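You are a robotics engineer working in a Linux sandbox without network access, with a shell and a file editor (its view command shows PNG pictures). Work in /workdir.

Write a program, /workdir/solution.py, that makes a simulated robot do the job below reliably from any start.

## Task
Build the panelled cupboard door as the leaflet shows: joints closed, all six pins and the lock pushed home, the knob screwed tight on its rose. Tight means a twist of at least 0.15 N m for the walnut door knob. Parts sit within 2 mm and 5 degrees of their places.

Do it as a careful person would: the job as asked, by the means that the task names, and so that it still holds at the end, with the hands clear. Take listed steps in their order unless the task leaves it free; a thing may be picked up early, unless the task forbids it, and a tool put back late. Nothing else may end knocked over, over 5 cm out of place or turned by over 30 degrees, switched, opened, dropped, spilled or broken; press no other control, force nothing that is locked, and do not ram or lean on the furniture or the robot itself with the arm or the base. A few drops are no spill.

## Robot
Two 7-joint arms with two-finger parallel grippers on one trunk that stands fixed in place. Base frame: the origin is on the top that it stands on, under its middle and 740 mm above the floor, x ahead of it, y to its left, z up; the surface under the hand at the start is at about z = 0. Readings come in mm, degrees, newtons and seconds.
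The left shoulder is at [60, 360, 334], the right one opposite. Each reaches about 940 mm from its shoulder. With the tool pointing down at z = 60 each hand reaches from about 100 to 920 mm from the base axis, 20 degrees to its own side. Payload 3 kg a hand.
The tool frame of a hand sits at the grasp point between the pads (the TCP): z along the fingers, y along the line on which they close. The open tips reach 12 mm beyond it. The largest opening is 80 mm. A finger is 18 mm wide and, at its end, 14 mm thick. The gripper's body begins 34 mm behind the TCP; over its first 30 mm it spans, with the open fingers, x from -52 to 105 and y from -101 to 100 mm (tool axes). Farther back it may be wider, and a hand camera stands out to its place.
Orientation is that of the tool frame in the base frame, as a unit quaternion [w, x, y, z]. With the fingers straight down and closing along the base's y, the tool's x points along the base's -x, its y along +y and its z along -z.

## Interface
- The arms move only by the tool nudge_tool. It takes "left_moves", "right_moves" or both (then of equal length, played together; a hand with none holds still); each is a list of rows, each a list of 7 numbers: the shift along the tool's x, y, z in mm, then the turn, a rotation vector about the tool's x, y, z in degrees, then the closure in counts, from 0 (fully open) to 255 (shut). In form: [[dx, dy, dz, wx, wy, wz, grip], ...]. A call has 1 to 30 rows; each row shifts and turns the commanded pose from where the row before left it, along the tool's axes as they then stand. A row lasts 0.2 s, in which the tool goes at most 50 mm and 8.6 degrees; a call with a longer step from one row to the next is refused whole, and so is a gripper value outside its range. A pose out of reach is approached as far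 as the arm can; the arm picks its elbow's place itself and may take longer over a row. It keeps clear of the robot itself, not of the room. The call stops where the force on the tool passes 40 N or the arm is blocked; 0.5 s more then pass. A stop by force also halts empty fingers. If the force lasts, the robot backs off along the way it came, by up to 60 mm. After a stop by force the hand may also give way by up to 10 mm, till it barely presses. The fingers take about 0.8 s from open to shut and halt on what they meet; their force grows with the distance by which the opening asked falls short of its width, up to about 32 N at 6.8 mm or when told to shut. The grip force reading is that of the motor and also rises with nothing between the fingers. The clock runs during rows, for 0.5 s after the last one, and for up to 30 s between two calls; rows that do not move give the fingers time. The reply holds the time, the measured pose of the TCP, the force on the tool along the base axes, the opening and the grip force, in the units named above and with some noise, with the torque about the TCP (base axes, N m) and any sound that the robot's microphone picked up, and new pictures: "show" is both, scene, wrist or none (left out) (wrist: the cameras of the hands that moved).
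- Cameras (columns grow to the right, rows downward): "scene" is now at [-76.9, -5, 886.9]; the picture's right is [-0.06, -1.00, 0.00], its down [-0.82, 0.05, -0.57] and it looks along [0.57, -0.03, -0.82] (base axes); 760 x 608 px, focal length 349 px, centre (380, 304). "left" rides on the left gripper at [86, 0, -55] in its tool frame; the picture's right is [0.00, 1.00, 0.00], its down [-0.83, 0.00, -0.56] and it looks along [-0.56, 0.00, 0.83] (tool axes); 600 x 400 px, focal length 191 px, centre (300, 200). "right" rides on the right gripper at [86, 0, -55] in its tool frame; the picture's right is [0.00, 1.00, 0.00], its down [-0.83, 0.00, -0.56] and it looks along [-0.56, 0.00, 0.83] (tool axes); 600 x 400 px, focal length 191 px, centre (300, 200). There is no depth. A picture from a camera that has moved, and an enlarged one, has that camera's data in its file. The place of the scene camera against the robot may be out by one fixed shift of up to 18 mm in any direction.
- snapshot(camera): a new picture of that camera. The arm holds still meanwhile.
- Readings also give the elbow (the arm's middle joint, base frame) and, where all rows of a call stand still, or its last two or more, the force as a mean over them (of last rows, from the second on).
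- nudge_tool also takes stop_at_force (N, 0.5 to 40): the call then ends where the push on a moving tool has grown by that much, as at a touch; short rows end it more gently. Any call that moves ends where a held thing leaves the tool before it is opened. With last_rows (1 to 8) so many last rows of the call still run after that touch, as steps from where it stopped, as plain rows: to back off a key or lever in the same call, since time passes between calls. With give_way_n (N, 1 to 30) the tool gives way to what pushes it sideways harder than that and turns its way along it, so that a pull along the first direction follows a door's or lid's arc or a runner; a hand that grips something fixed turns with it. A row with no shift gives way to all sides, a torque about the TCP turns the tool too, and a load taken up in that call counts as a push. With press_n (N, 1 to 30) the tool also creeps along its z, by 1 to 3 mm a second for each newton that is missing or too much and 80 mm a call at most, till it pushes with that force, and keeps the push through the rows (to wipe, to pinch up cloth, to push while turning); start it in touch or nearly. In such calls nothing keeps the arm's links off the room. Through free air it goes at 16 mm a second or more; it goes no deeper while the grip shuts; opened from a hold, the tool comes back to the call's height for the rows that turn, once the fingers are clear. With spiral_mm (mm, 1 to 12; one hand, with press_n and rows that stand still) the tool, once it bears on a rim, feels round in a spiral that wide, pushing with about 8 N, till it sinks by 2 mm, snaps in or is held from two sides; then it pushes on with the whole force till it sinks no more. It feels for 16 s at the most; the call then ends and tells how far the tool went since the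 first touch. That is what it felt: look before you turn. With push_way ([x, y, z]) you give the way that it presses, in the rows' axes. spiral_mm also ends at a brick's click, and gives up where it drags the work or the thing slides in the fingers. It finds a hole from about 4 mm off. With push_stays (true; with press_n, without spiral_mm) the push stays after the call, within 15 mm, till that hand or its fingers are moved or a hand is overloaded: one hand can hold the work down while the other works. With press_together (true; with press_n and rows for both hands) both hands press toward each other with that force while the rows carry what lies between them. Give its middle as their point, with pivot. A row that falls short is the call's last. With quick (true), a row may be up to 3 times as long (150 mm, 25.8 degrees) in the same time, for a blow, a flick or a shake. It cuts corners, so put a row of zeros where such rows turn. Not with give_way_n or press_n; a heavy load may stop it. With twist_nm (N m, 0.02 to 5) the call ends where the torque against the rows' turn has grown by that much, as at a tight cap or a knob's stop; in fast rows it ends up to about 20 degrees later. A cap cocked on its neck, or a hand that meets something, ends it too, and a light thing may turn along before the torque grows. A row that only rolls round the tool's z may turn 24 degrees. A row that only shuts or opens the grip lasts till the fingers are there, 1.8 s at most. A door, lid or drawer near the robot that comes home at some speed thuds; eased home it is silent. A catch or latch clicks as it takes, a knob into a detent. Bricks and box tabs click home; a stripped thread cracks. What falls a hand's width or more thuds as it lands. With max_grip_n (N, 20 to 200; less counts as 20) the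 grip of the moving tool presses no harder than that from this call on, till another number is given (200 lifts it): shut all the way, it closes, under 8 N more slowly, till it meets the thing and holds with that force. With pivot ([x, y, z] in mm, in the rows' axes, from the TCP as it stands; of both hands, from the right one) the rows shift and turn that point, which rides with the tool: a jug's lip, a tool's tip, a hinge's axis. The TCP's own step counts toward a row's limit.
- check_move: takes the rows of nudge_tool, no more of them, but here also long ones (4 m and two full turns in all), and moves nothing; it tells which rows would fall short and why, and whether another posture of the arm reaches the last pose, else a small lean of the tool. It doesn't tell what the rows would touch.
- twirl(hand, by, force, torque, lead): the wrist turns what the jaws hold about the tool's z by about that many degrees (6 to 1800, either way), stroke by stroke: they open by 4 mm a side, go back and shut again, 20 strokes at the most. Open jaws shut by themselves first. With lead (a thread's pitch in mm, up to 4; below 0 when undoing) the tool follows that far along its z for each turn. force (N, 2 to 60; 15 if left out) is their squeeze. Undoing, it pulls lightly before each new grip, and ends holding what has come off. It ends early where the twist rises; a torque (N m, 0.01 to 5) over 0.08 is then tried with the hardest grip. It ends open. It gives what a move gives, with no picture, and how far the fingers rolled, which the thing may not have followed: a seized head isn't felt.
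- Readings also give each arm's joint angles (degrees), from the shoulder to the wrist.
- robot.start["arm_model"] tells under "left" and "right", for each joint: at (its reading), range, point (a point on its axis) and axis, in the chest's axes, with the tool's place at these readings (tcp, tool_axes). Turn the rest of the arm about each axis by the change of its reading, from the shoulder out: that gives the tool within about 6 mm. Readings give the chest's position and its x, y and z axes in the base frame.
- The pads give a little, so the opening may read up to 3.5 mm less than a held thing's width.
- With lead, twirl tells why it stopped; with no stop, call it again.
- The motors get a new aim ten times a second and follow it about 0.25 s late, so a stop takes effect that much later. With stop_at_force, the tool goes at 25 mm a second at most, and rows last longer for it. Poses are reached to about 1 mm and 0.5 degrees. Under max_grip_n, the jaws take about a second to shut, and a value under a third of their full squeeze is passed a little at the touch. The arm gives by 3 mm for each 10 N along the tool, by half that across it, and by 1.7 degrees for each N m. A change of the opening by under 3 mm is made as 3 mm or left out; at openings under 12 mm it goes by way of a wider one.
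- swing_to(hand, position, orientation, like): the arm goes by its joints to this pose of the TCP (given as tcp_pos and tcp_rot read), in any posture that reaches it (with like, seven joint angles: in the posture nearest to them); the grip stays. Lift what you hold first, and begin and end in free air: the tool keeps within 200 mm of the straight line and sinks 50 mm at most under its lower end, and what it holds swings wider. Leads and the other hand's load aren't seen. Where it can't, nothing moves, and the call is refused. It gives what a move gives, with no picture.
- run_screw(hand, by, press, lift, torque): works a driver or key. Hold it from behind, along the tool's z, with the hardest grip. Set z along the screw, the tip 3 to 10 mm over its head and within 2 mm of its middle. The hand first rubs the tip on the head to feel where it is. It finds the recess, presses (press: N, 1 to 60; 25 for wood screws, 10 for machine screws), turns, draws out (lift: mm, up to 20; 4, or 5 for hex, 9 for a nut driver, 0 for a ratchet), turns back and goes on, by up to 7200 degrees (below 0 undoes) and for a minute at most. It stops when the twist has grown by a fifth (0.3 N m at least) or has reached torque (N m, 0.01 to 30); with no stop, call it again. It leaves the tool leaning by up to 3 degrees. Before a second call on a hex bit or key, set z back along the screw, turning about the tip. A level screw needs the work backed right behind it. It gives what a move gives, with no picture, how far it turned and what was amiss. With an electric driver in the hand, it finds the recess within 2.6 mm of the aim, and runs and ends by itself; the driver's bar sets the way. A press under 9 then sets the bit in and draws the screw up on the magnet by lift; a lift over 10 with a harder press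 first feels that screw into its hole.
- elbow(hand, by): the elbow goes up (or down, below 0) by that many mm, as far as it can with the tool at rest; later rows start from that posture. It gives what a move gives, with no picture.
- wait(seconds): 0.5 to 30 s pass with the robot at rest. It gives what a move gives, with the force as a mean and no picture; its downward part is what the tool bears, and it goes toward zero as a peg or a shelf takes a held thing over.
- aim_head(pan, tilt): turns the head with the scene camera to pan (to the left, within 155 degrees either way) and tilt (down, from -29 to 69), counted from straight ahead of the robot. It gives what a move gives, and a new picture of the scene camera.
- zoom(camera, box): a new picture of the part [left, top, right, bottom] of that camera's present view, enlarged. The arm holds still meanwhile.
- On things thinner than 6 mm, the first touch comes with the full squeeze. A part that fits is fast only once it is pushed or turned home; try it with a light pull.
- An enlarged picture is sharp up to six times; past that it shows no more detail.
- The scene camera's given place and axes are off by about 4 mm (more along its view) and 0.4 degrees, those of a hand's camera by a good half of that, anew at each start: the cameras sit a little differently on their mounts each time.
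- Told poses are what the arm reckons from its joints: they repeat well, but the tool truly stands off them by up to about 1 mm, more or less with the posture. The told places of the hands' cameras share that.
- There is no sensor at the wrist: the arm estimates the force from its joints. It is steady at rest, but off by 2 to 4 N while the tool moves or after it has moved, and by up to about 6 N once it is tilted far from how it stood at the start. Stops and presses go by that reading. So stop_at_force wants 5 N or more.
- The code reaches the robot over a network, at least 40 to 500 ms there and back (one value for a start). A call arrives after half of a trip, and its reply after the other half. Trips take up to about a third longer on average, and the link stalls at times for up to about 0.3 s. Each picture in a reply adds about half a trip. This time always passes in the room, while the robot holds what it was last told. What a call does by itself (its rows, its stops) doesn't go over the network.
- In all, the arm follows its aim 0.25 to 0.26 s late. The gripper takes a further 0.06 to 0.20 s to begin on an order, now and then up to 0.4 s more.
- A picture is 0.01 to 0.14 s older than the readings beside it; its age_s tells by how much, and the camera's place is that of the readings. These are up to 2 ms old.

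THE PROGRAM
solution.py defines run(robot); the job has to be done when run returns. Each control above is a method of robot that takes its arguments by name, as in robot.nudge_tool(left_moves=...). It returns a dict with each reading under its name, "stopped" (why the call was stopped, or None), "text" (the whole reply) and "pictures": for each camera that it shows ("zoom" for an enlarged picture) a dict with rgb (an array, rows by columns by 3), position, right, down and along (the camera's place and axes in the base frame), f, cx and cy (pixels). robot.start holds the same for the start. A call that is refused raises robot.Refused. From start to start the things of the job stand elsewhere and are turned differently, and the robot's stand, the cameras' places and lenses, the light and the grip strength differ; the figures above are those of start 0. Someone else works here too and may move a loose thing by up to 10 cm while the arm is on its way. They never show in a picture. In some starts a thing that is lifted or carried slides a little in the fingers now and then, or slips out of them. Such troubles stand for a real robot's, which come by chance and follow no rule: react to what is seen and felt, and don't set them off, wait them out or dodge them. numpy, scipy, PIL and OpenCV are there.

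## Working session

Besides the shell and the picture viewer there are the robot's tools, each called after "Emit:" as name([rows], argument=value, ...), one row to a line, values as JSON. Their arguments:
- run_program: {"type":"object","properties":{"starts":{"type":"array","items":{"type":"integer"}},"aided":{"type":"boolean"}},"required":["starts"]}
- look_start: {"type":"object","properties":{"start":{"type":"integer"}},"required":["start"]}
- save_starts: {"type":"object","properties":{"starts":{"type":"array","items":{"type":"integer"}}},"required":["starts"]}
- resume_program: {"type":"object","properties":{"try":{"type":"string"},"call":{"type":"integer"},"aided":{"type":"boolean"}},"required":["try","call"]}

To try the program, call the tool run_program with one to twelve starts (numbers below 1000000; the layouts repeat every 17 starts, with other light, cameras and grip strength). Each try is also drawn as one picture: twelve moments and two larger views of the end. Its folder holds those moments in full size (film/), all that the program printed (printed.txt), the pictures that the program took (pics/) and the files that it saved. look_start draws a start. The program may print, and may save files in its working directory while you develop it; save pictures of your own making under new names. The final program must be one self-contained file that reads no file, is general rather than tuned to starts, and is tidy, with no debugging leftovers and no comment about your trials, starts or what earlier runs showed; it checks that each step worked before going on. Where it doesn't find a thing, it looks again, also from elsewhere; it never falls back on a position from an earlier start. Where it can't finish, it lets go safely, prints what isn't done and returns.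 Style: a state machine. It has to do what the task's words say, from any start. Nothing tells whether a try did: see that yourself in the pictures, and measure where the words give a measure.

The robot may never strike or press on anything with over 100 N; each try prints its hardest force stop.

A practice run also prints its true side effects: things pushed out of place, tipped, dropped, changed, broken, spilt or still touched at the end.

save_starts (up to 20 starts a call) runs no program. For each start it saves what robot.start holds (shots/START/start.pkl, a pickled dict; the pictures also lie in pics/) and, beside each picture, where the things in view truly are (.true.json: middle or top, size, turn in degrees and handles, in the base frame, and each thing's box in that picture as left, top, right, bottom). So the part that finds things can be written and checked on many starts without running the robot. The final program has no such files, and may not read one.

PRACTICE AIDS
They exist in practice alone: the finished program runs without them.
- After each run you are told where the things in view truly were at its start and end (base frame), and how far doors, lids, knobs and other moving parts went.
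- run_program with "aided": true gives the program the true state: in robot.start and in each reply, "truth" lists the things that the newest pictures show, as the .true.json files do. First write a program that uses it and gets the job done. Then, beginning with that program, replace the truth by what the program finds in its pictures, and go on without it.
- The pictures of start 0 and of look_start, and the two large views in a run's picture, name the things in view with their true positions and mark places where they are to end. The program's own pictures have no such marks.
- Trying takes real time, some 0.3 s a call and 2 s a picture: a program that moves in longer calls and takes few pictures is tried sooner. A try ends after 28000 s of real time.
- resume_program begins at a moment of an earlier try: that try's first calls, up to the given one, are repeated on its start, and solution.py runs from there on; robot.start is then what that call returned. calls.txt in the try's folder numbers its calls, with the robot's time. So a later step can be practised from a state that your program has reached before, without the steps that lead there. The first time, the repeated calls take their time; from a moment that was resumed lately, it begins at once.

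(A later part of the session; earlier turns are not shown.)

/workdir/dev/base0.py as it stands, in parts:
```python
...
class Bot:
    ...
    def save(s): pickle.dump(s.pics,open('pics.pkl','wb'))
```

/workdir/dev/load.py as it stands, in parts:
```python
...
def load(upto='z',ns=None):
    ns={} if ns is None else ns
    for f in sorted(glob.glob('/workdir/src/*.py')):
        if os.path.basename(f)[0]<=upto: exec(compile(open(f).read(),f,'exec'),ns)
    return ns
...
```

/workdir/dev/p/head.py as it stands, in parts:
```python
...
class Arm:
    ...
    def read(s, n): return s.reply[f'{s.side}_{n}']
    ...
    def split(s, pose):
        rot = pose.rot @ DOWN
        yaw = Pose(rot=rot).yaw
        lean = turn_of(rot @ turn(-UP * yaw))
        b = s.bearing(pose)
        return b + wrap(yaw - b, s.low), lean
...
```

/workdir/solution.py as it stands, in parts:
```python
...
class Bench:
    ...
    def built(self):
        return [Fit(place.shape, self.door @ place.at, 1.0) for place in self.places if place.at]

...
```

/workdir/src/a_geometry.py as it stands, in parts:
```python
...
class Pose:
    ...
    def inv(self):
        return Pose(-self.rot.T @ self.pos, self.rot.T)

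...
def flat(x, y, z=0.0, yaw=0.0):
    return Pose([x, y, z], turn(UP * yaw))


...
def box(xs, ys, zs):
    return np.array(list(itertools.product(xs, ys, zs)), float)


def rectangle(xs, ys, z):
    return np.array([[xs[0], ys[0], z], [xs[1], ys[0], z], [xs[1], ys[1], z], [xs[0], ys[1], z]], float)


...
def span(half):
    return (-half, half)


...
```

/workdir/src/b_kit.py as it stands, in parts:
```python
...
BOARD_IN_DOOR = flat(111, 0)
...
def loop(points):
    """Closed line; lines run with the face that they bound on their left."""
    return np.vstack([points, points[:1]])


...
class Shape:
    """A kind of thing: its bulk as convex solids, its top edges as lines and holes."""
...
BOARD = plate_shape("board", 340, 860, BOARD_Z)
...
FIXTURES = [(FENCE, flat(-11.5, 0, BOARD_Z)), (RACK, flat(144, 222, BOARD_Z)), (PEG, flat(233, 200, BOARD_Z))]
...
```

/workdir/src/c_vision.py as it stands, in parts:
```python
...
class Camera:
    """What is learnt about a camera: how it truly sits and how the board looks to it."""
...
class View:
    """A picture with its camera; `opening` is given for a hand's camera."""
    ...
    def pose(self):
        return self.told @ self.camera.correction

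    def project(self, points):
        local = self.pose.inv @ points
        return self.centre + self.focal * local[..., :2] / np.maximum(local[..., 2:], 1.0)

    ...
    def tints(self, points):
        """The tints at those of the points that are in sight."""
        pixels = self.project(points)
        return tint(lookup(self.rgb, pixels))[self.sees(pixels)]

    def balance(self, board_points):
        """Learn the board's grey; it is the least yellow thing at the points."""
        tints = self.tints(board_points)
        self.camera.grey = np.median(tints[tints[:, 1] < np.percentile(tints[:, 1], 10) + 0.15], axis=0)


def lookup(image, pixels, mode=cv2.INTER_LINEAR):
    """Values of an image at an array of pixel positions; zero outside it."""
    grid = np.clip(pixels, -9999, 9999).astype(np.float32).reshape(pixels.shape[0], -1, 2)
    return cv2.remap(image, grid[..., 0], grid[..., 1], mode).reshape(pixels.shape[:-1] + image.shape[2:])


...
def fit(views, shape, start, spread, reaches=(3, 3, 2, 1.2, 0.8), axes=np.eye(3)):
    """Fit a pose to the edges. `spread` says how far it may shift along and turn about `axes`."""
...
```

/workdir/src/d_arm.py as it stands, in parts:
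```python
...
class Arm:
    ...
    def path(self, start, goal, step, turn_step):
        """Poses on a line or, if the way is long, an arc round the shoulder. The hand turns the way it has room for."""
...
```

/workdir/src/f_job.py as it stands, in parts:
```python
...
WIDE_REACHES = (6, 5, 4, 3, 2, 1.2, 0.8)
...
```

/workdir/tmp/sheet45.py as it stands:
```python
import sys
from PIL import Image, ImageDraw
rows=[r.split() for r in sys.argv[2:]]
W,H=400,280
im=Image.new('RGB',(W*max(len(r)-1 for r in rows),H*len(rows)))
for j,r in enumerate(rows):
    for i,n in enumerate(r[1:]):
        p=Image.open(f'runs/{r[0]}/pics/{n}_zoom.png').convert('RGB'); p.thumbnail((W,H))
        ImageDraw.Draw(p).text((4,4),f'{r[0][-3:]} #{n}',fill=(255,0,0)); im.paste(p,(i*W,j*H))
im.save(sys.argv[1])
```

View /workdir/runs/046_start5007/film.png

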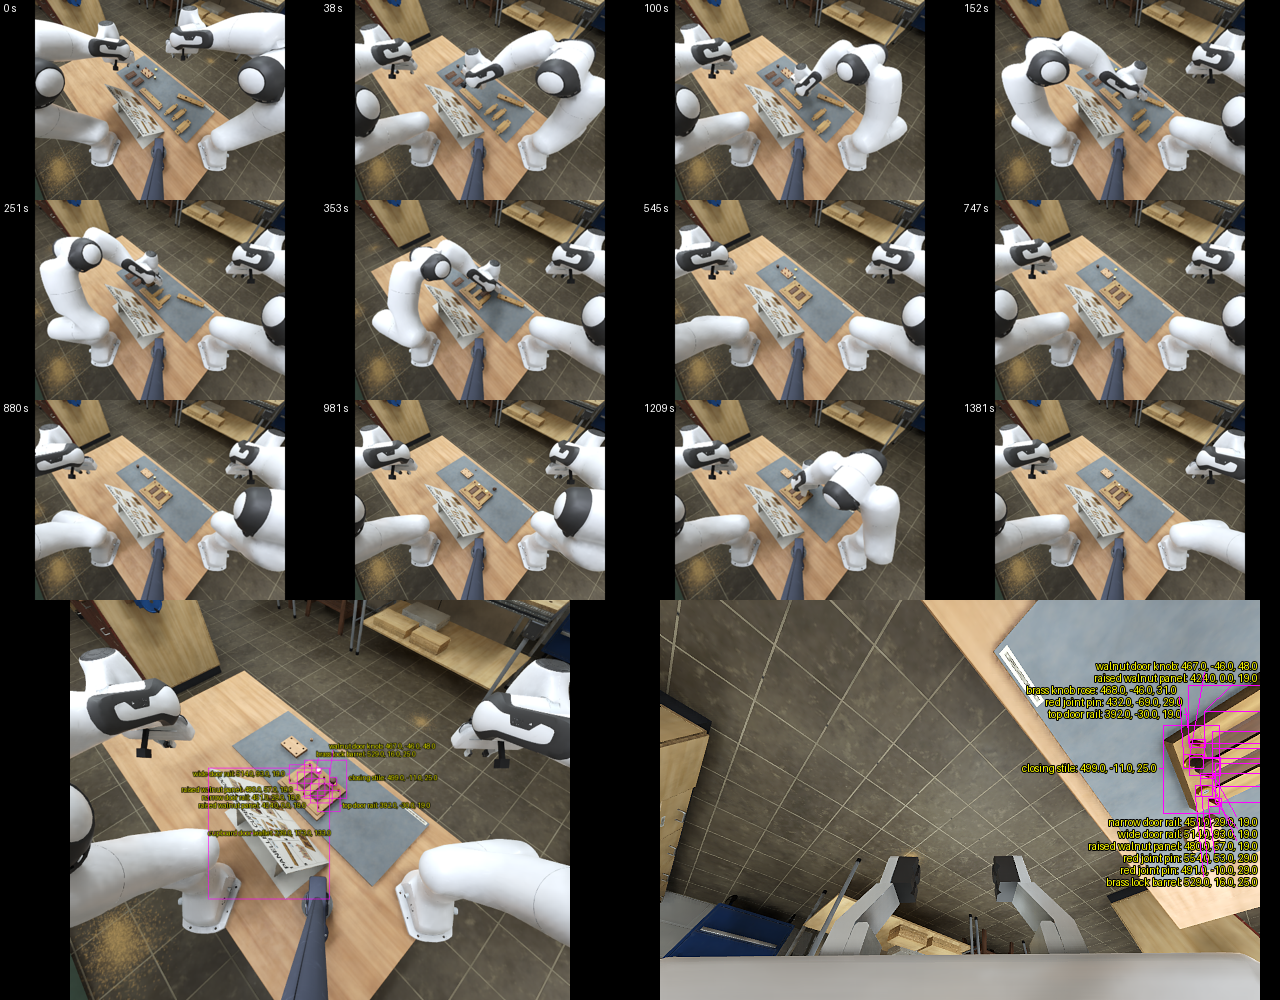

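```bash
cd /workdir && cat > tmp/boardshift.py <<'EOF'
import sys,glob,json,os,numpy as np
from PIL import Image
sys.path.insert(0,'/workdir'); import solution as S
def pic(f):
    j=json.load(open(f[:-4]+'.json')); j['rgb']=np.array(Image.open(f).convert('RGB')); return j
run,bx,by,yaw=sys.argv[1],*map(float,sys.argv[2:5])
cam=S.Camera(); fs=sorted(glob.glob(f'runs/{run}/pics/*_zoom.png'))
sc=[f for f in fs if json.load(open(f[:-4]+'.json'))['position'][2]>800]
board=S.flat(bx,by,0,yaw); first=None; stile0=None
np.set_printoptions(precision=1,suppress=True)
for a,b in zip(sc[::2],sc[1::2]):
    t=[S.View(pic(a),cam),S.View(pic(b),cam)]
    if first is None:
        board=S.fit(t,S.BOARD,board,S.BOARD_SPREAD,(20,12,8)+S.WIDE_REACHES[:5]).pose; t[0].balance(board@S.BOARD.cloud)
        board=S.fit(t,S.BOARD,board,S.BOARD_SPREAD,S.WIDE_REACHES[:5]).pose; first=board
    f=S.fit(t,S.BOARD,first,(5,5,.05,.01,.01,2),S.WIDE_REACHES); door=first@S.BOARD_IN_DOOR.inv
    out=[os.path.basename(a)[:4],'board',(first.inv@f.pose).pos[:2],round((first.inv@f.pose).yaw,2),round(f.support,2)]
    for n,sh,p in (('rack',*S.FIXTURES[1]),('stile',S.HANGING,S.flat(0,0,9))):
        g=S.fit(t,sh,door@p,(5,5,.05,.01,.01,2),S.WIDE_REACHES); out+=[n,((door@p).inv@g.pose).pos[:2],round(g.support,2)]
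    print(*out)
EOF
python3 tmp/boardshift.py 046_start5007 491 -3 -45; echo; python3 tmp/boardshift.py 046_start1029 491 -3 -45
```

```text
007_ board [0. 0.] -0.0 0.85 rack [4.2 0.1] 0.05 stile [-5.3 -2.3] 0.61
047_ board [-0.   0.1] 0.01 0.85 rack [ 3.9 -0.1] 0.05 stile [-5.4 -2.3] 0.6
049_ board [-0.   0.1] 0.0 0.85 rack [ 3.7 -0.2] 0.06 stile [-5.3 -2.6] 0.61
101_ board [-0.1  0.1] 0.01 0.85 rack [ 3.3 -0. ] 0.04 stile [-3.1  2.6] 0.31
155_ board [-0.1  0.1] 0.01 0.85 rack [ 4.1 -0.1] 0.05 stile [-3.1 -2. ] 0.36
281_ board [-0.7  0. ] 0.05 0.83 rack [ 3. -0.] 0.05 stile [-3.9  2.7] 0.36
338_ board [-0.7  0. ] 0.05 0.83 rack [ 2.9 -0.1] 0.06 stile [-3.9  2.6] 0.37
434_ board [-2.3  0.1] 0.11 0.51 rack [1.6 0.1] 0.06 stile [-5.4 -2.7] 0.38
478_ board [-2.3  0.1] 0.11 0.51 rack [ 1.6 -0.1] 0.06 stile [-5.4 -2.6] 0.35
515_ board [-2.3  0.1] 0.12 0.51 rack [ 1.4 -0.1] 0.06 stile [-5.4 -2.6] 0.35
550_ board [-2.3  0.1] 0.12 0.52 rack [1.3 0.1] 0.05 stile [-5.3 -2.4] 0.35
586_ board [-2.4  0.1] 0.12 0.51 rack [1.3 0.2] 0.06 stile [-5.3 -2.3] 0.35
622_ board [-2.2  0.2] 0.14 0.51 rack [1.5 0.1] 0.05 stile [-5.2 -2.4] 0.35
649_ board [-2.2  0.1] 0.13 0.51 rack [ 1.4 -0.1] 0.07 stile [-5.2 -2.3] 0.37
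651_ board [-2.3  0.2] 0.13 0.51 rack [1.4 0.3] 0.07 stile [-5.2 -2.1] 0.36
683_ board [-2.3  0.1] 0.13 0.51 rack [ 1.4 -0. ] 0.07 stile [-5.3 -2.3] 0.43
721_ board [-2.3  0.1] 0.13 0.51 rack [1.4 0. ] 0.07 stile [-5.3 -2.4] 0.46
754_ board [-2.3  0.2] 0.13 0.51 rack [1.4 0.2] 0.07 stile [-5.3 -2.1] 0.46
785_ board [-2.3  0.1] 0.13 0.51 rack [ 1.3 -0.1] 0.08 stile [-5.3 -2.4] 0.43
817_ board [-2.2  0.1] 0.13 0.51 rack [ 1.4 -0. ] 0.07 stile [-5.1 -2.3] 0.44
819_ board [-2.2  0.2] 0.13 0.51 rack [ 1.4 -0.2] 0.07 stile [-5.2 -2.2] 0.44
833_ board [-2.2  0.1] 0.13 0.51 rack [ 1.4 -0. ] 0.07 stile [-5.2 -2.3] 0.45
835_ board [-2.2  0.2] 0.14 0.52 rack [ 1.4 -0.2] 0.07 stile [-5.2 -2.1] 0.45
868_ board [-2.3  0.1] 0.13 0.51 rack [ 1.4 -0.1] 0.07 stile [-5.2 -2.2] 0.44
894_ board [-2.3  0.1] 0.13 0.51 rack [ 1.4 -0.1] 0.07 stile [-5.2 -2.3] 0.44
937_ board [-2.3  0.1] 0.14 0.53 rack [1.3 0.1] 0.07 stile [-1.7 -2.7] 0.44

007_ board [0. 0.] -0.0 0.95 rack [-0.7 -0.4] 0.9 stile [-0.3  0.2] 0.99
048_ board [ 0. -0.] -0.0 0.95 rack [-0.7 -0.4] 0.89 stile [-0.3  0.2] 0.99
050_ board [-0.  0.] 0.0 0.95 rack [-0.7 -0.4] 0.9 stile [-0.3  0.2] 0.99
097_ board [-0.  0.] 0.01 0.95 rack [-0.8 -0.3] 0.9 stile [-0.6  0.4] 0.97
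150_ board [0.1 0. ] 0.0 0.96 rack [-0.6 -0.4] 0.88 stile [-0.5  0.5] 0.91
274_ board [ 0. -0.] 0.0 0.96 rack [-0.7 -0.4] 0.89 stile [-0.4 -0. ] 0.89
329_ board [ 0. -0.] -0.0 0.96 rack [-0.7 -0.4] 0.89 stile [-0.5 -0. ] 0.89
386_ board [ 0. -0.] -0.0 0.97 rack [-0.7 -0.4] 0.89 stile [-0.5 -0. ] 0.89
430_ board [ 0. -0.] -0.0 0.97 rack [-0.7 -0.4] 0.89 stile [-0.5 -0. ] 0.89
467_ board [-0.1 -0. ] 0.01 0.97 rack [-0.7 -0.4] 0.93 stile [-0.5 -0. ] 0.86
502_ board [-0.  -0.1] 0.01 0.97 rack [-0.7 -0.4] 0.95 stile [0.1 0.4] 0.86
538_ board [-0. -0.] 0.01 0.96 rack [-0.7 -0.4] 0.98 stile [0.7 0.6] 0.85
574_ board [-0. -0.] 0.01 0.96 rack [-0.7 -0.4] 0.98 stile [0.6 0.6] 0.85
609_ board [-0.1  0. ] 0.01 0.97 rack [-0.8 -0.4] 0.98 stile [0.6 0.6] 0.8
644_ board [-0.  0.] 0.0 0.97 rack [-0.7 -0.3] 1.0 stile [0.6 0.6] 0.79
683_ board [-0.1  0. ] 0.01 0.97 rack [-0.8 -0.4] 1.0 stile [0.6 0.6] 0.79
715_ board [0. 0.] 0.0 0.96 rack [-0.7 -0.3] 1.0 stile [0.7 0.6] 0.79
752_ board [-0. -0.] 0.0 0.96 rack [-0.7 -0.4] 1.0 stile [0.3 0.5] 0.78
```

```bash
cd /workdir && python3 - <<'EOF'
import glob
from PIL import Image
ims=[]
for r in ('046_start5008','046_start77001','046_start1029','045_start304'):
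    f=sorted(glob.glob(f'runs/{r}/pics/*_zoom.png'),key=lambda f:int(f.split('/')[-1].split('_')[0]))[-1]; im=Image.open(f).convert('RGB'); print(f,im.size); ims.append(im)
W,H=ims[0].size
s=Image.new('RGB',(2*W,2*H))
for i,im in enumerate(ims): s.paste(im,(i%2*W,i//2*H))
s.save('tmp/final4.png')
EOF
```

```text
runs/046_start5008/pics/782_zoom.png (600, 400)
runs/046_start77001/pics/750_zoom.png (600, 400)
runs/046_start1029/pics/769_zoom.png (600, 400)
runs/045_start304/pics/819_zoom.png (600, 400)
```

View /workdir/tmp/final4.png

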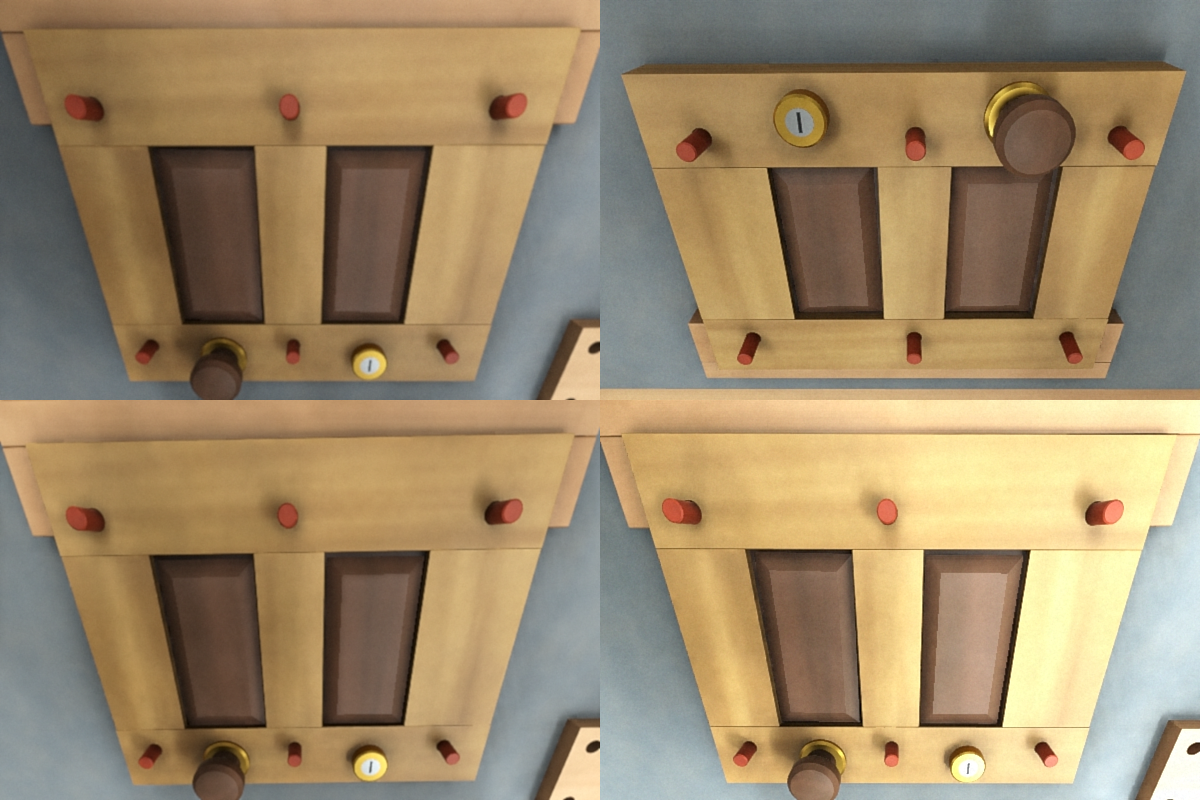

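```bash
cd /workdir && cat > tmp/panelfloat.py <<'EOF'
import sys,glob,json,os,numpy as np,cv2
from PIL import Image
from scipy.ndimage import gaussian_filter1d as gf
sys.path.insert(0,'/workdir'); import solution as S
def pic(f):
    j=json.load(open(f[:-4]+'.json')); j['rgb']=np.array(Image.open(f).convert('RGB')); return j
HANG={0:(439,45),1:(439,45),2:(389,-5),3:(439,-55),4:(439,-5),5:(439,45),6:(439,45),7:(439,-55),8:(439,45),9:(412.7,75.3),10:(389,-155),11:(439,-55),12:(439,-105),13:(439,45),14:(439,-5),15:(439,-155),16:(389,-5)}
FRAME=S.Shape('oak',38,20,[S.box((-19,143),S.span(109),(0,20))],[S.loop(S.rectangle((-19,143),S.span(109),20))]+[S.loop(S.rectangle((19,105),ys,20))[::-1] for ys in ((-69,-21),(11,59))])
rows=[]; strips=[]
for d in sorted(glob.glob('runs/04[56]_start*'))+sorted(glob.glob('runs/04[789]_start*')):
    st=int(d.split('start')[1]); f=sorted(glob.glob(d+'/pics/*_zoom.png'),key=lambda f:int(f.split('/')[-1].split('_')[0]))[-1]
    cam=S.Camera(); v=S.View(pic(f),cam); door=S.flat(*HANG[st%17],9,-45*(st%17==9))
    t=v.tints(door@S.box(range(20,100,10),[-130,-125,125,130],[0])); cam.grey=np.median(t,axis=0)
    fr=S.fit([v],FRAME,door,(8,8,8,2,2,3),(8,)+S.WIDE_REACHES)
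    ys=np.arange(-115,115,0.1); xs=np.linspace(40,84,45)
    g=S.box(xs,ys,[20]).reshape(45,len(ys),3); im=S.lookup(v.rgb,v.project(fr.pose@g)); p=np.log(im.mean(2)+12).mean(0); e=np.abs(gf(p,4,order=1))
    def edge(y,w):
        m=np.abs(ys-y)<w; return ys[m][e[m].argmax()], e[m].max()
    out=[]
    for c in (-45,35):
        (a,sa),(b,sb)=edge(c-15,3),edge(c+15,3); out+=[(a+b)/2-c,b-a]
    print(st,round(fr.support,2),' upper %.1f (w %.1f) lower %.1f (w %.1f)'%tuple(out))
    strips.append(np.clip(im[::2,::2],0,255).astype(np.uint8))
Image.fromarray(np.vstack(strips)).save('tmp/strips.png')
EOF
python3 tmp/panelfloat.py
```

```text
300 0.7  upper 0.7 (w 31.2) lower -0.1 (w 31.2)
301 0.98  upper 0.4 (w 31.1) lower 0.2 (w 31.1)
302 0.98  upper 0.3 (w 31.4) lower -0.0 (w 31.4)
303 0.73  upper 1.0 (w 31.0) lower 0.4 (w 31.1)
304 0.97  upper -0.2 (w 31.1) lower -0.6 (w 31.2)
305 0.97  upper 0.5 (w 31.2) lower -0.0 (w 31.2)
306 0.7  upper 0.1 (w 31.2) lower -0.4 (w 31.2)
307 0.71  upper 1.3 (w 31.1) lower 0.4 (w 31.1)
308 0.98  upper 0.6 (w 31.2) lower 0.1 (w 31.3)
309 0.7  upper 0.3 (w 31.1) lower 0.0 (w 31.1)
310 0.97  upper 0.3 (w 31.3) lower -0.0 (w 31.2)
311 0.97  upper -0.1 (w 31.2) lower -0.7 (w 31.1)
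1026 0.71  upper 0.8 (w 31.1) lower 0.1 (w 31.1)
1027 0.97  upper 1.0 (w 33.9) lower 0.1 (w 31.2)
1028 0.98  upper 0.8 (w 31.3) lower 0.7 (w 31.4)
1029 0.97  upper 0.0 (w 31.1) lower 0.1 (w 31.4)
1030 0.98  upper -0.3 (w 31.3) lower -1.0 (w 31.2)
5004 0.73  upper 0.5 (w 30.9) lower 0.1 (w 31.1)
5005 0.97  upper 0.2 (w 31.3) lower 0.5 (w 31.4)
5006 0.97  upper 0.9 (w 34.2) lower -0.8 (w 31.3)
5007 0.97  upper 1.0 (w 33.9) lower -0.8 (w 31.1)
5008 0.97  upper 1.1 (w 33.8) lower -0.9 (w 31.4)
77001 0.98  upper 0.7 (w 31.2) lower 0.1 (w 31.3)
77002 0.97  upper -0.2 (w 31.1) lower -0.2 (w 31.2)
```

View /workdir/tmp/strips.png

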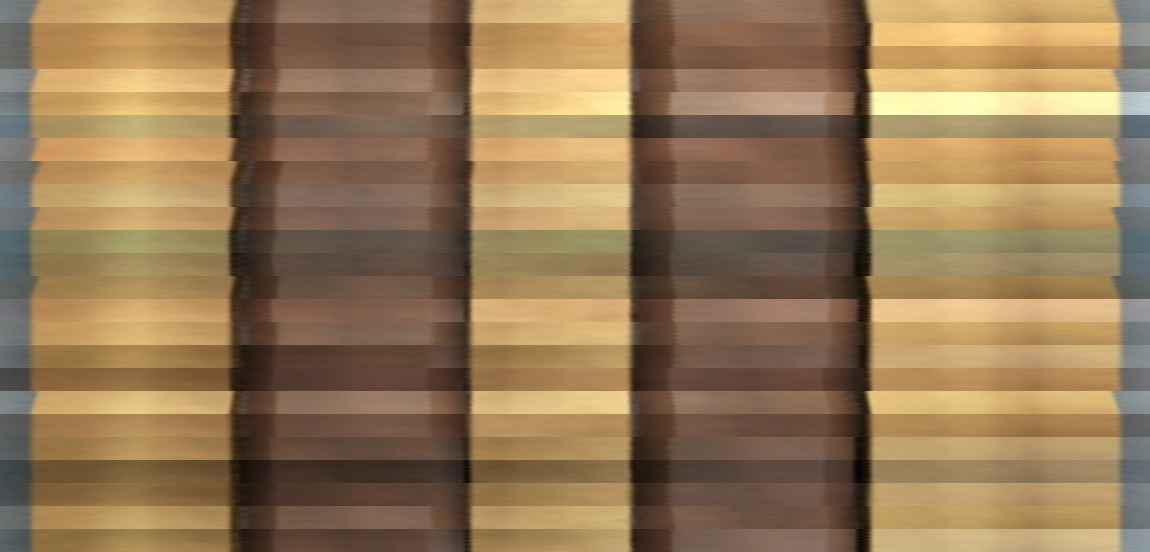

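```bash
cd /workdir && for x in "1027 632 654" "1028 43 59" "1030 108 128" "5007 580 603" "5007 738 782" "5008 156 175" "77002 385 408" "77002 515 536" "77002 572 596"; do set -- $x; echo "== $1"; sed -n "$2,$3p" runs/046_start$1/calls.txt | awk '{printf "%s:%s:%s ",$1,$2,substr($4,1,5)}'; echo; done; for s in 1027 1028 1030 5007 5008 77002; do echo == $s; ls runs/046_start$s/pics | grep png | sort -n | tail -n +16 | grep -B4 -A4 scene | sed 's/_zoom.png//' | tr '\n' ' '; echo; done
```

```text
== 1027
632:891.6:check 633:893.1:nudge 634:893.4:zoom 635:893.8:check 636:898.3:nudge 637:898.5:zoom 638:898.8:zoom 639:900.0:check 640:900.2:check 641:903.3:nudge 642:903.5:zoom 643:903.9:check 644:907.0:nudge 645:907.2:zoom 646:909.6:check 647:914.7:nudge 648:914.9:zoom 649:916.8:check 650:917.9:nudge 651:918.1:check 652:923.2:nudge 653:923.4:snaps 654:924.0:zoom 
== 1028
43:87.3:check 44:87.8:check 45:91.0:nudge 46:91.4:zoom 47:92.4:check 48:93.9:nudge 49:94.2:check 50:95.7:nudge 51:99.0:nudge 52:100.4:nudge 53:101.8:nudge 54:102.2:check 55:104.2:nudge 56:104.7:check 57:107.9:nudge 58:108.2:snaps 59:109.0:zoom 
== 1030
108:149.4:check 109:151.4:nudge 110:152.1:nudge 111:152.2:check 112:153.2:nudge 113:153.2:zoom 114:153.9:check 115:154.9:check 116:155.0:check 117:155.9:nudge 118:156.0:zoom 119:157.1:check 120:162.1:nudge 121:162.1:zoom 122:163.1:check 123:164.0:nudge 124:164.1:check 125:169.1:nudge 126:170.8:swing 127:170.8:snaps 128:171.1:zoom 
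== 5007
580:719.3:check 581:723.3:nudge 582:723.5:zoom 583:724.7:check 584:724.9:check 585:727.6:nudge 586:727.7:zoom 587:728.1:check 588:731.0:nudge 589:731.1:zoom 590:732.6:check 591:732.8:check 592:733.9:nudge 593:735.8:nudge 594:736.8:nudge 595:737.0:check 596:740.4:nudge 597:741.5:nudge 598:741.7:check 599:742.7:nudge 600:743.0:check 601:746.8:nudge 602:747.0:snaps 603:747.5:zoom 
== 5007
738:922.7:check 739:922.9:check 740:926.8:nudge 741:927.0:zoom 742:927.3:check 743:930.4:nudge 744:930.5:zoom 745:931.4:check 746:932.5:nudge 747:932.7:check 748:933.8:nudge 749:936.4:nudge 750:937.7:nudge 751:938.0:check 752:944.0:nudge 753:944.2:zoom 754:944.5:zoom 755:944.8:check 756:945.9:nudge 757:947.4:nudge 758:948.9:nudge 759:972.6:twirl 760:973.9:nudge 761:974.1:check 762:975.8:nudge 763:976.0:check 764:980.5:nudge 765:980.6:snaps 766:981.0:zoom 767:981.3:zoom 768:981.9:zoom 769:982.1:zoom 770:982.4:check 771:982.6:check 772:986.9:nudge 773:987.1:zoom 774:987.5:check 775:993.0:nudge 776:993.2:zoom 777:993.5:check 778:994.6:nudge 779:994.8:check 780:998.6:nudge 781:998.8:snaps 782:999.3:zoom 
== 5008
156:235.0:check 157:237.3:nudge 158:237.4:zoom 159:237.9:check 160:238.2:check 161:239.8:nudge 162:240.0:zoom 163:240.5:check 164:241.8:nudge 165:242.0:check 166:243.3:nudge 167:246.3:nudge 168:247.8:nudge 169:248.9:nudge 170:249.1:check 171:250.9:nudge 172:251.1:check 173:253.0:nudge 174:253.2:snaps 175:253.6:zoom 
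== 77002
385:571.6:zoom 386:572.4:check 387:575.4:check 388:575.8:check 389:577.9:nudge 390:578.4:zoom 391:579.1:check 392:582.4:nudge 393:582.8:zoom 394:584.6:check 395:586.1:nudge 396:586.5:check 397:587.8:nudge 398:590.2:nudge 399:591.5:nudge 400:592.0:check 401:596.3:nudge 402:597.5:nudge 403:598.0:check 404:599.3:nudge 405:599.7:check 406:604.6:nudge 407:605.1:snaps 408:605.9:zoom 
== 77002
515:769.6:zoom 516:771.9:check 517:772.4:check 518:774.9:nudge 519:775.2:zoom 520:775.9:check 521:779.1:nudge 522:779.5:zoom 523:781.0:check 524:781.4:check 525:782.6:nudge 526:785.2:nudge 527:786.5:nudge 528:786.9:check 529:788.5:nudge 530:789.9:nudge 531:790.2:check 532:791.6:nudge 533:792.1:check 534:796.2:nudge 535:796.6:snaps 536:797.4:zoom 
== 77002
572:850.6:check 573:854.8:nudge 574:855.2:zoom 575:857.6:check 576:858.0:check 577:860.5:nudge 578:860.9:zoom 579:861.5:check 580:864.8:nudge 581:865.2:zoom 582:866.7:check 583:867.1:check 584:868.4:nudge 585:870.9:nudge 586:872.2:nudge 587:872.6:check 588:874.5:nudge 589:876.4:nudge 590:876.8:check 591:878.2:nudge 592:878.6:check 593:882.7:nudge 594:884.8:swing 595:885.2:snaps 596:886.0:zoom 
== 1027
688 692 695 698 703_scene.png 704 705 706 707 
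== 1028
050 051 052 057 072_scene.png 073 074 075 076 
== 1030
123 131 136 140 147_scene.png 148 149 150 151 
== 5007
623 627 631 634 648_scene.png 649 650 651 652 -- 791 794 803 804 816_scene.png 817 818 819 820 824 827 832_scene.png 833 834 835 836 
== 5008
176 180 184 188 201_scene.png 202 203 204 205 
== 77002
415 427 432 435 450_scene.png 451 452 453 454 -- 558 562 566 569 583_scene.png 584 585 586 587 -- 619 623 627 630 645_scene.png 646 647 648 649 
```

```bash
cd /workdir && python3 tmp/sheet45.py tmp/rec_c.png "046_start1027 688 692 698 706" "046_start1028 052 057 075 076" "046_start1030 131 136 140 151" "046_start5008 184 188 204 205"; python3 tmp/sheet45.py tmp/rec_d.png "046_start5007 631 634 651 652" "046_start5007 794 804 819 827" "046_start77002 432 435 453 454" "046_start77002 566 569 586 587" "046_start77002 627 630 648 649"
```

```text
(no output)
```

View /workdir/tmp/rec_c.png

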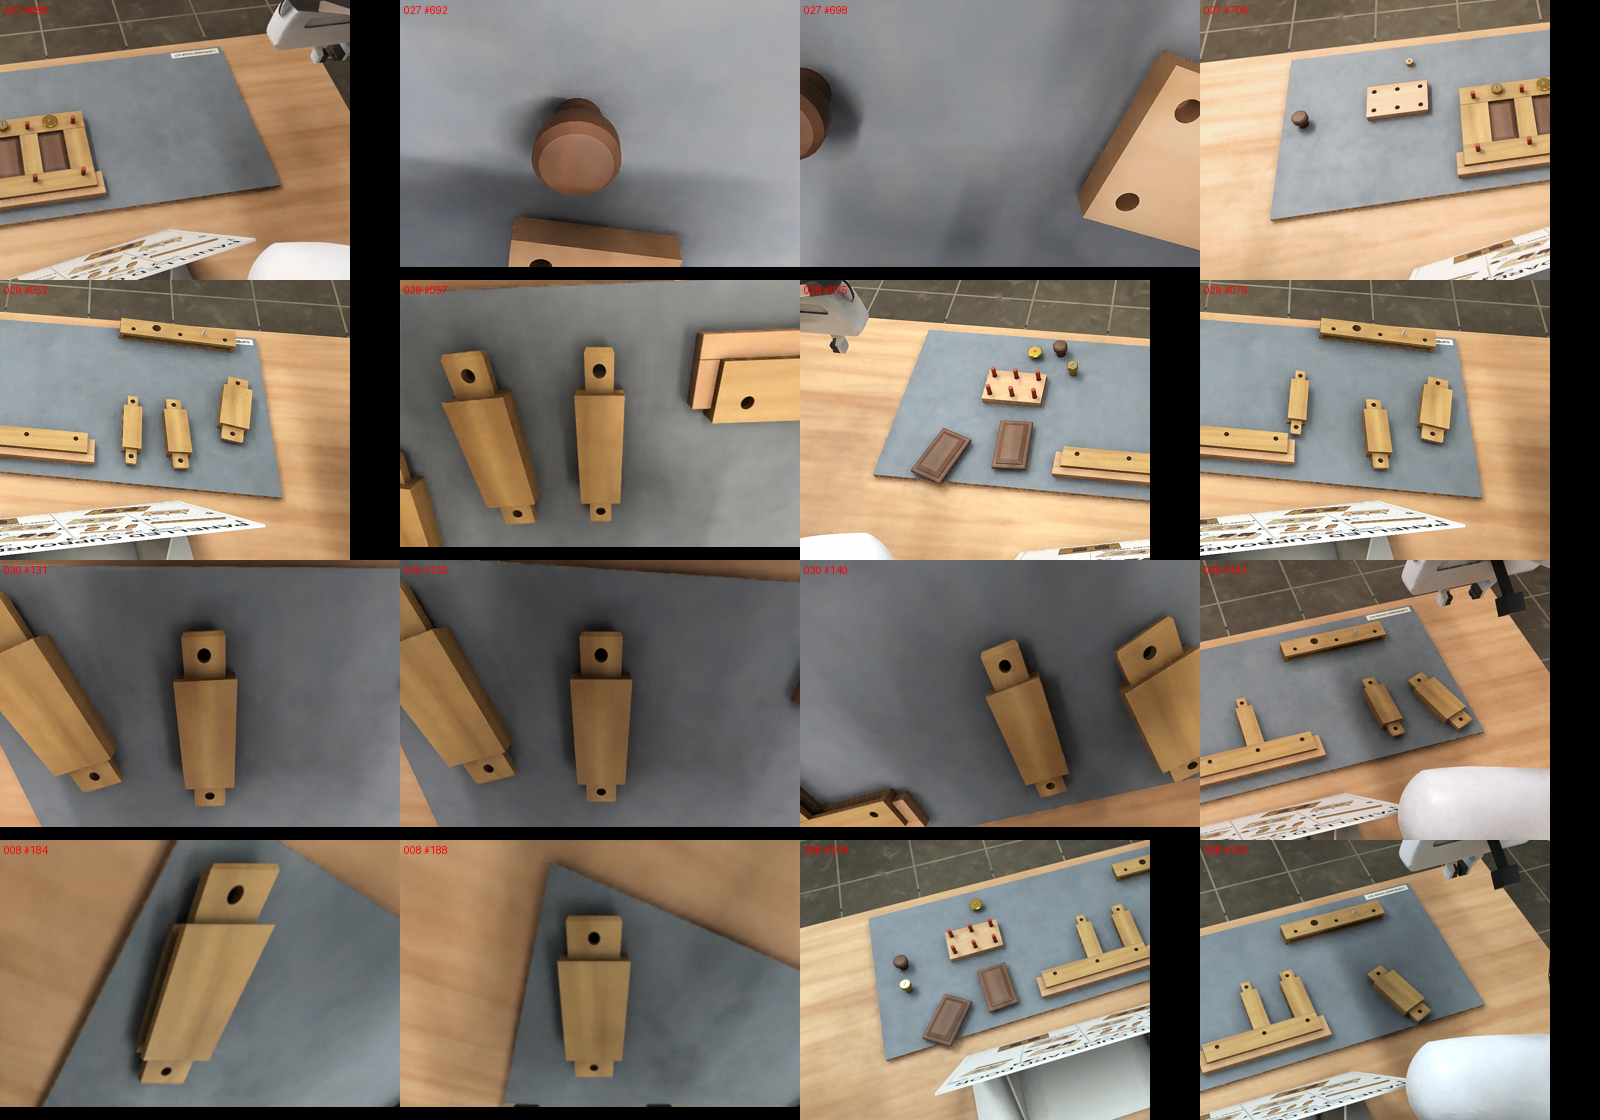

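View /workdir/tmp/rec_d.png

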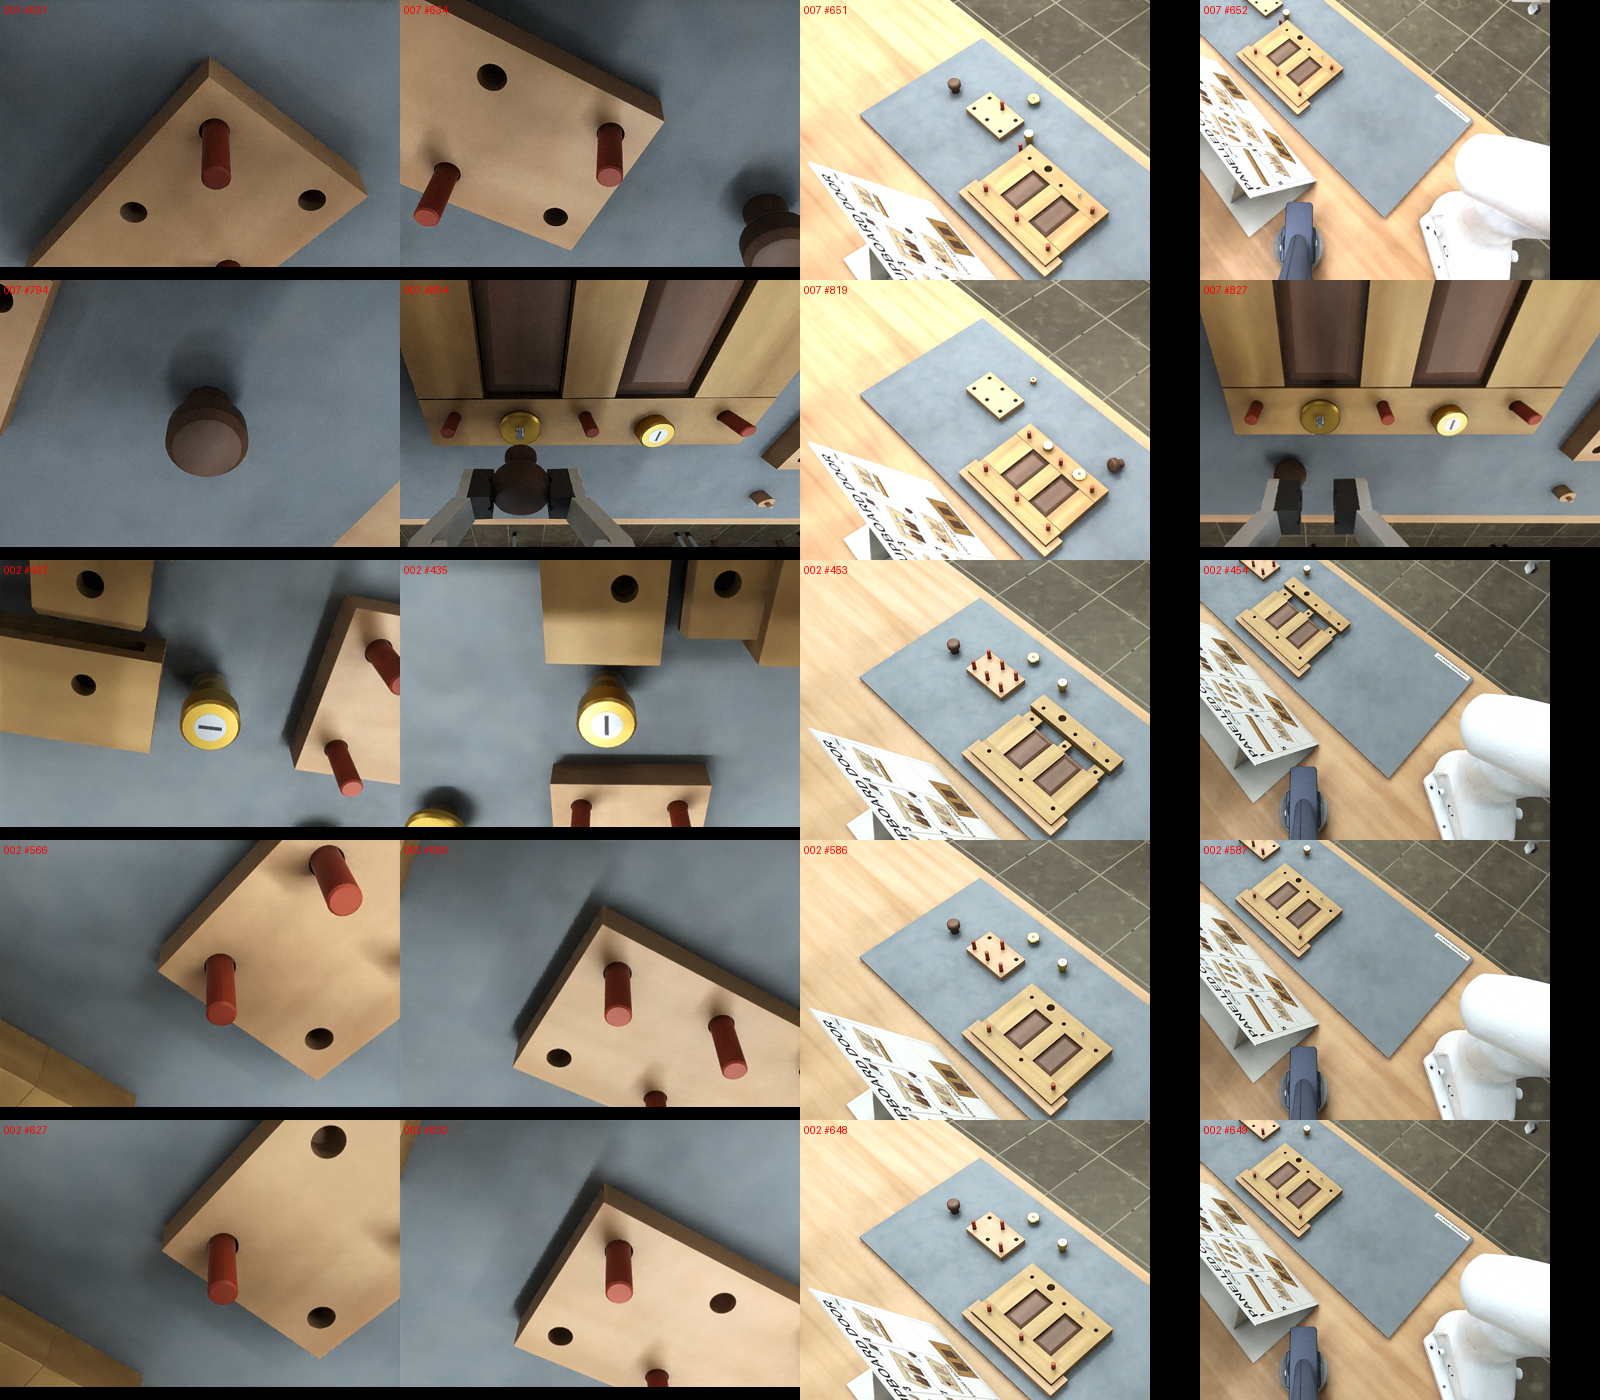

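```bash
cd /workdir && sed -n "78,150p" runs/046_start1030/calls.txt | awk '{printf "%s:%s:%s ",$1,$2,substr($4,1,5)}'; echo; ls runs/046_start1030/pics | grep png | sort -n | sed -n 16,45p | sed 's/_zoom.png//' | tr '\n' ' '; python3 - <<'EOF'
import glob,subprocess
n=sorted(int(f.split('/')[-1].split('_')[0]) for f in glob.glob('/workdir/runs/046_start1030/pics/*_zoom.png'))
n=[i for i in n if 90<=i<=175 and i not in (148,149,150)][:12]; print(n)
rows=['046_start1030 '+' '.join('%03d'%i for i in n[k:k+4]) for k in range(0,len(n),4)]
subprocess.run(['python3','tmp/sheet45.py','tmp/rec_e.png',*rows],cwd='/workdir')
EOF
```

```text
78:112.4:zoom 79:112.6:check 80:113.5:nudge 81:115.9:nudge 82:117.9:nudge 83:118.9:nudge 84:119.0:check 85:119.1:check 86:121.1:nudge 87:121.2:zoom 88:121.4:check 89:121.5:check 90:122.9:nudge 91:125.8:nudge 92:126.8:nudge 93:127.8:nudge 94:130.3:nudge 95:131.3:nudge 96:132.3:nudge 97:134.4:nudge 98:135.4:nudge 99:135.6:check 100:135.7:check 101:137.7:nudge 102:137.8:zoom 103:138.0:check 104:141.1:nudge 105:141.2:zoom 106:141.3:zoom 107:149.3:check 108:149.4:check 109:151.4:nudge 110:152.1:nudge 111:152.2:check 112:153.2:nudge 113:153.2:zoom 114:153.9:check 115:154.9:check 116:155.0:check 117:155.9:nudge 118:156.0:zoom 119:157.1:check 120:162.1:nudge 121:162.1:zoom 122:163.1:check 123:164.0:nudge 124:164.1:check 125:169.1:nudge 126:170.8:swing 127:170.8:snaps 128:171.1:zoom 129:171.2:zoom 130:171.6:zoom 131:171.7:zoom 132:179.4:check 133:179.5:check 134:181.7:nudge 135:181.7:zoom 136:182.0:check 137:184.3:nudge 138:184.3:zoom 139:184.7:check 140:185.0:check 141:186.6:nudge 142:186.6:zoom 143:187.0:check 144:188.0:nudge 145:188.1:check 146:189.2:nudge 147:192.2:nudge 148:193.8:nudge 149:193.9:check 150:200.1:nudge 
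045 046 047 048 054 065 075 076 081 091 102 119 122 123 131 136 140 147_scene.png 148 149 150 151 156 159 163 173 183 202 206 207 [91, 102, 119, 122, 123, 131, 136, 140, 151, 156, 159, 163]
```

View /workdir/tmp/rec_e.png

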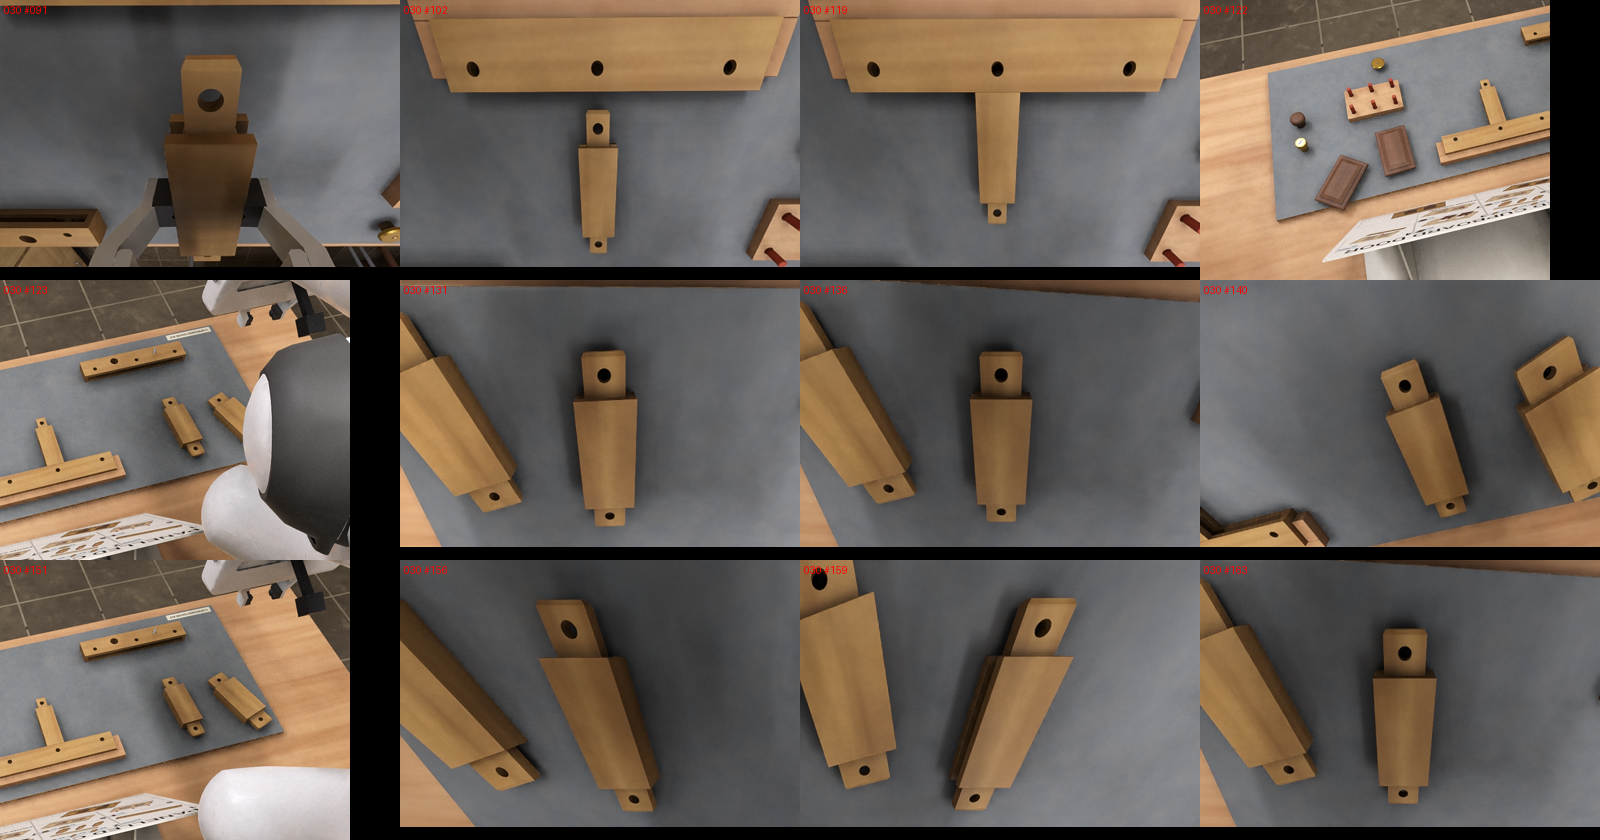

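```bash
cd /workdir && for d in runs/04[56]_start*; do cmp -s $d/solution.py solution.py && grep -c "The door is built." $d/printed.txt; done | sort | uniq -c; python3 -c "
import ast;t=ast.parse(open('solution.py').read())
print(sorted({(n.module if isinstance(n,ast.ImportFrom) else n.names[0].name) for n in ast.walk(t) if isinstance(n,(ast.Import,ast.ImportFrom))}))"; grep -nciE "truth|pickle|\bopen\(|imwrite|\.save\(|debug|trial" solution.py
```

```text
     24 1
['collections', 'contextlib', 'cv2', 'dataclasses', 'enum', 'itertools', 'numpy', 'scipy.optimize', 'scipy.spatial.transform']
0
```

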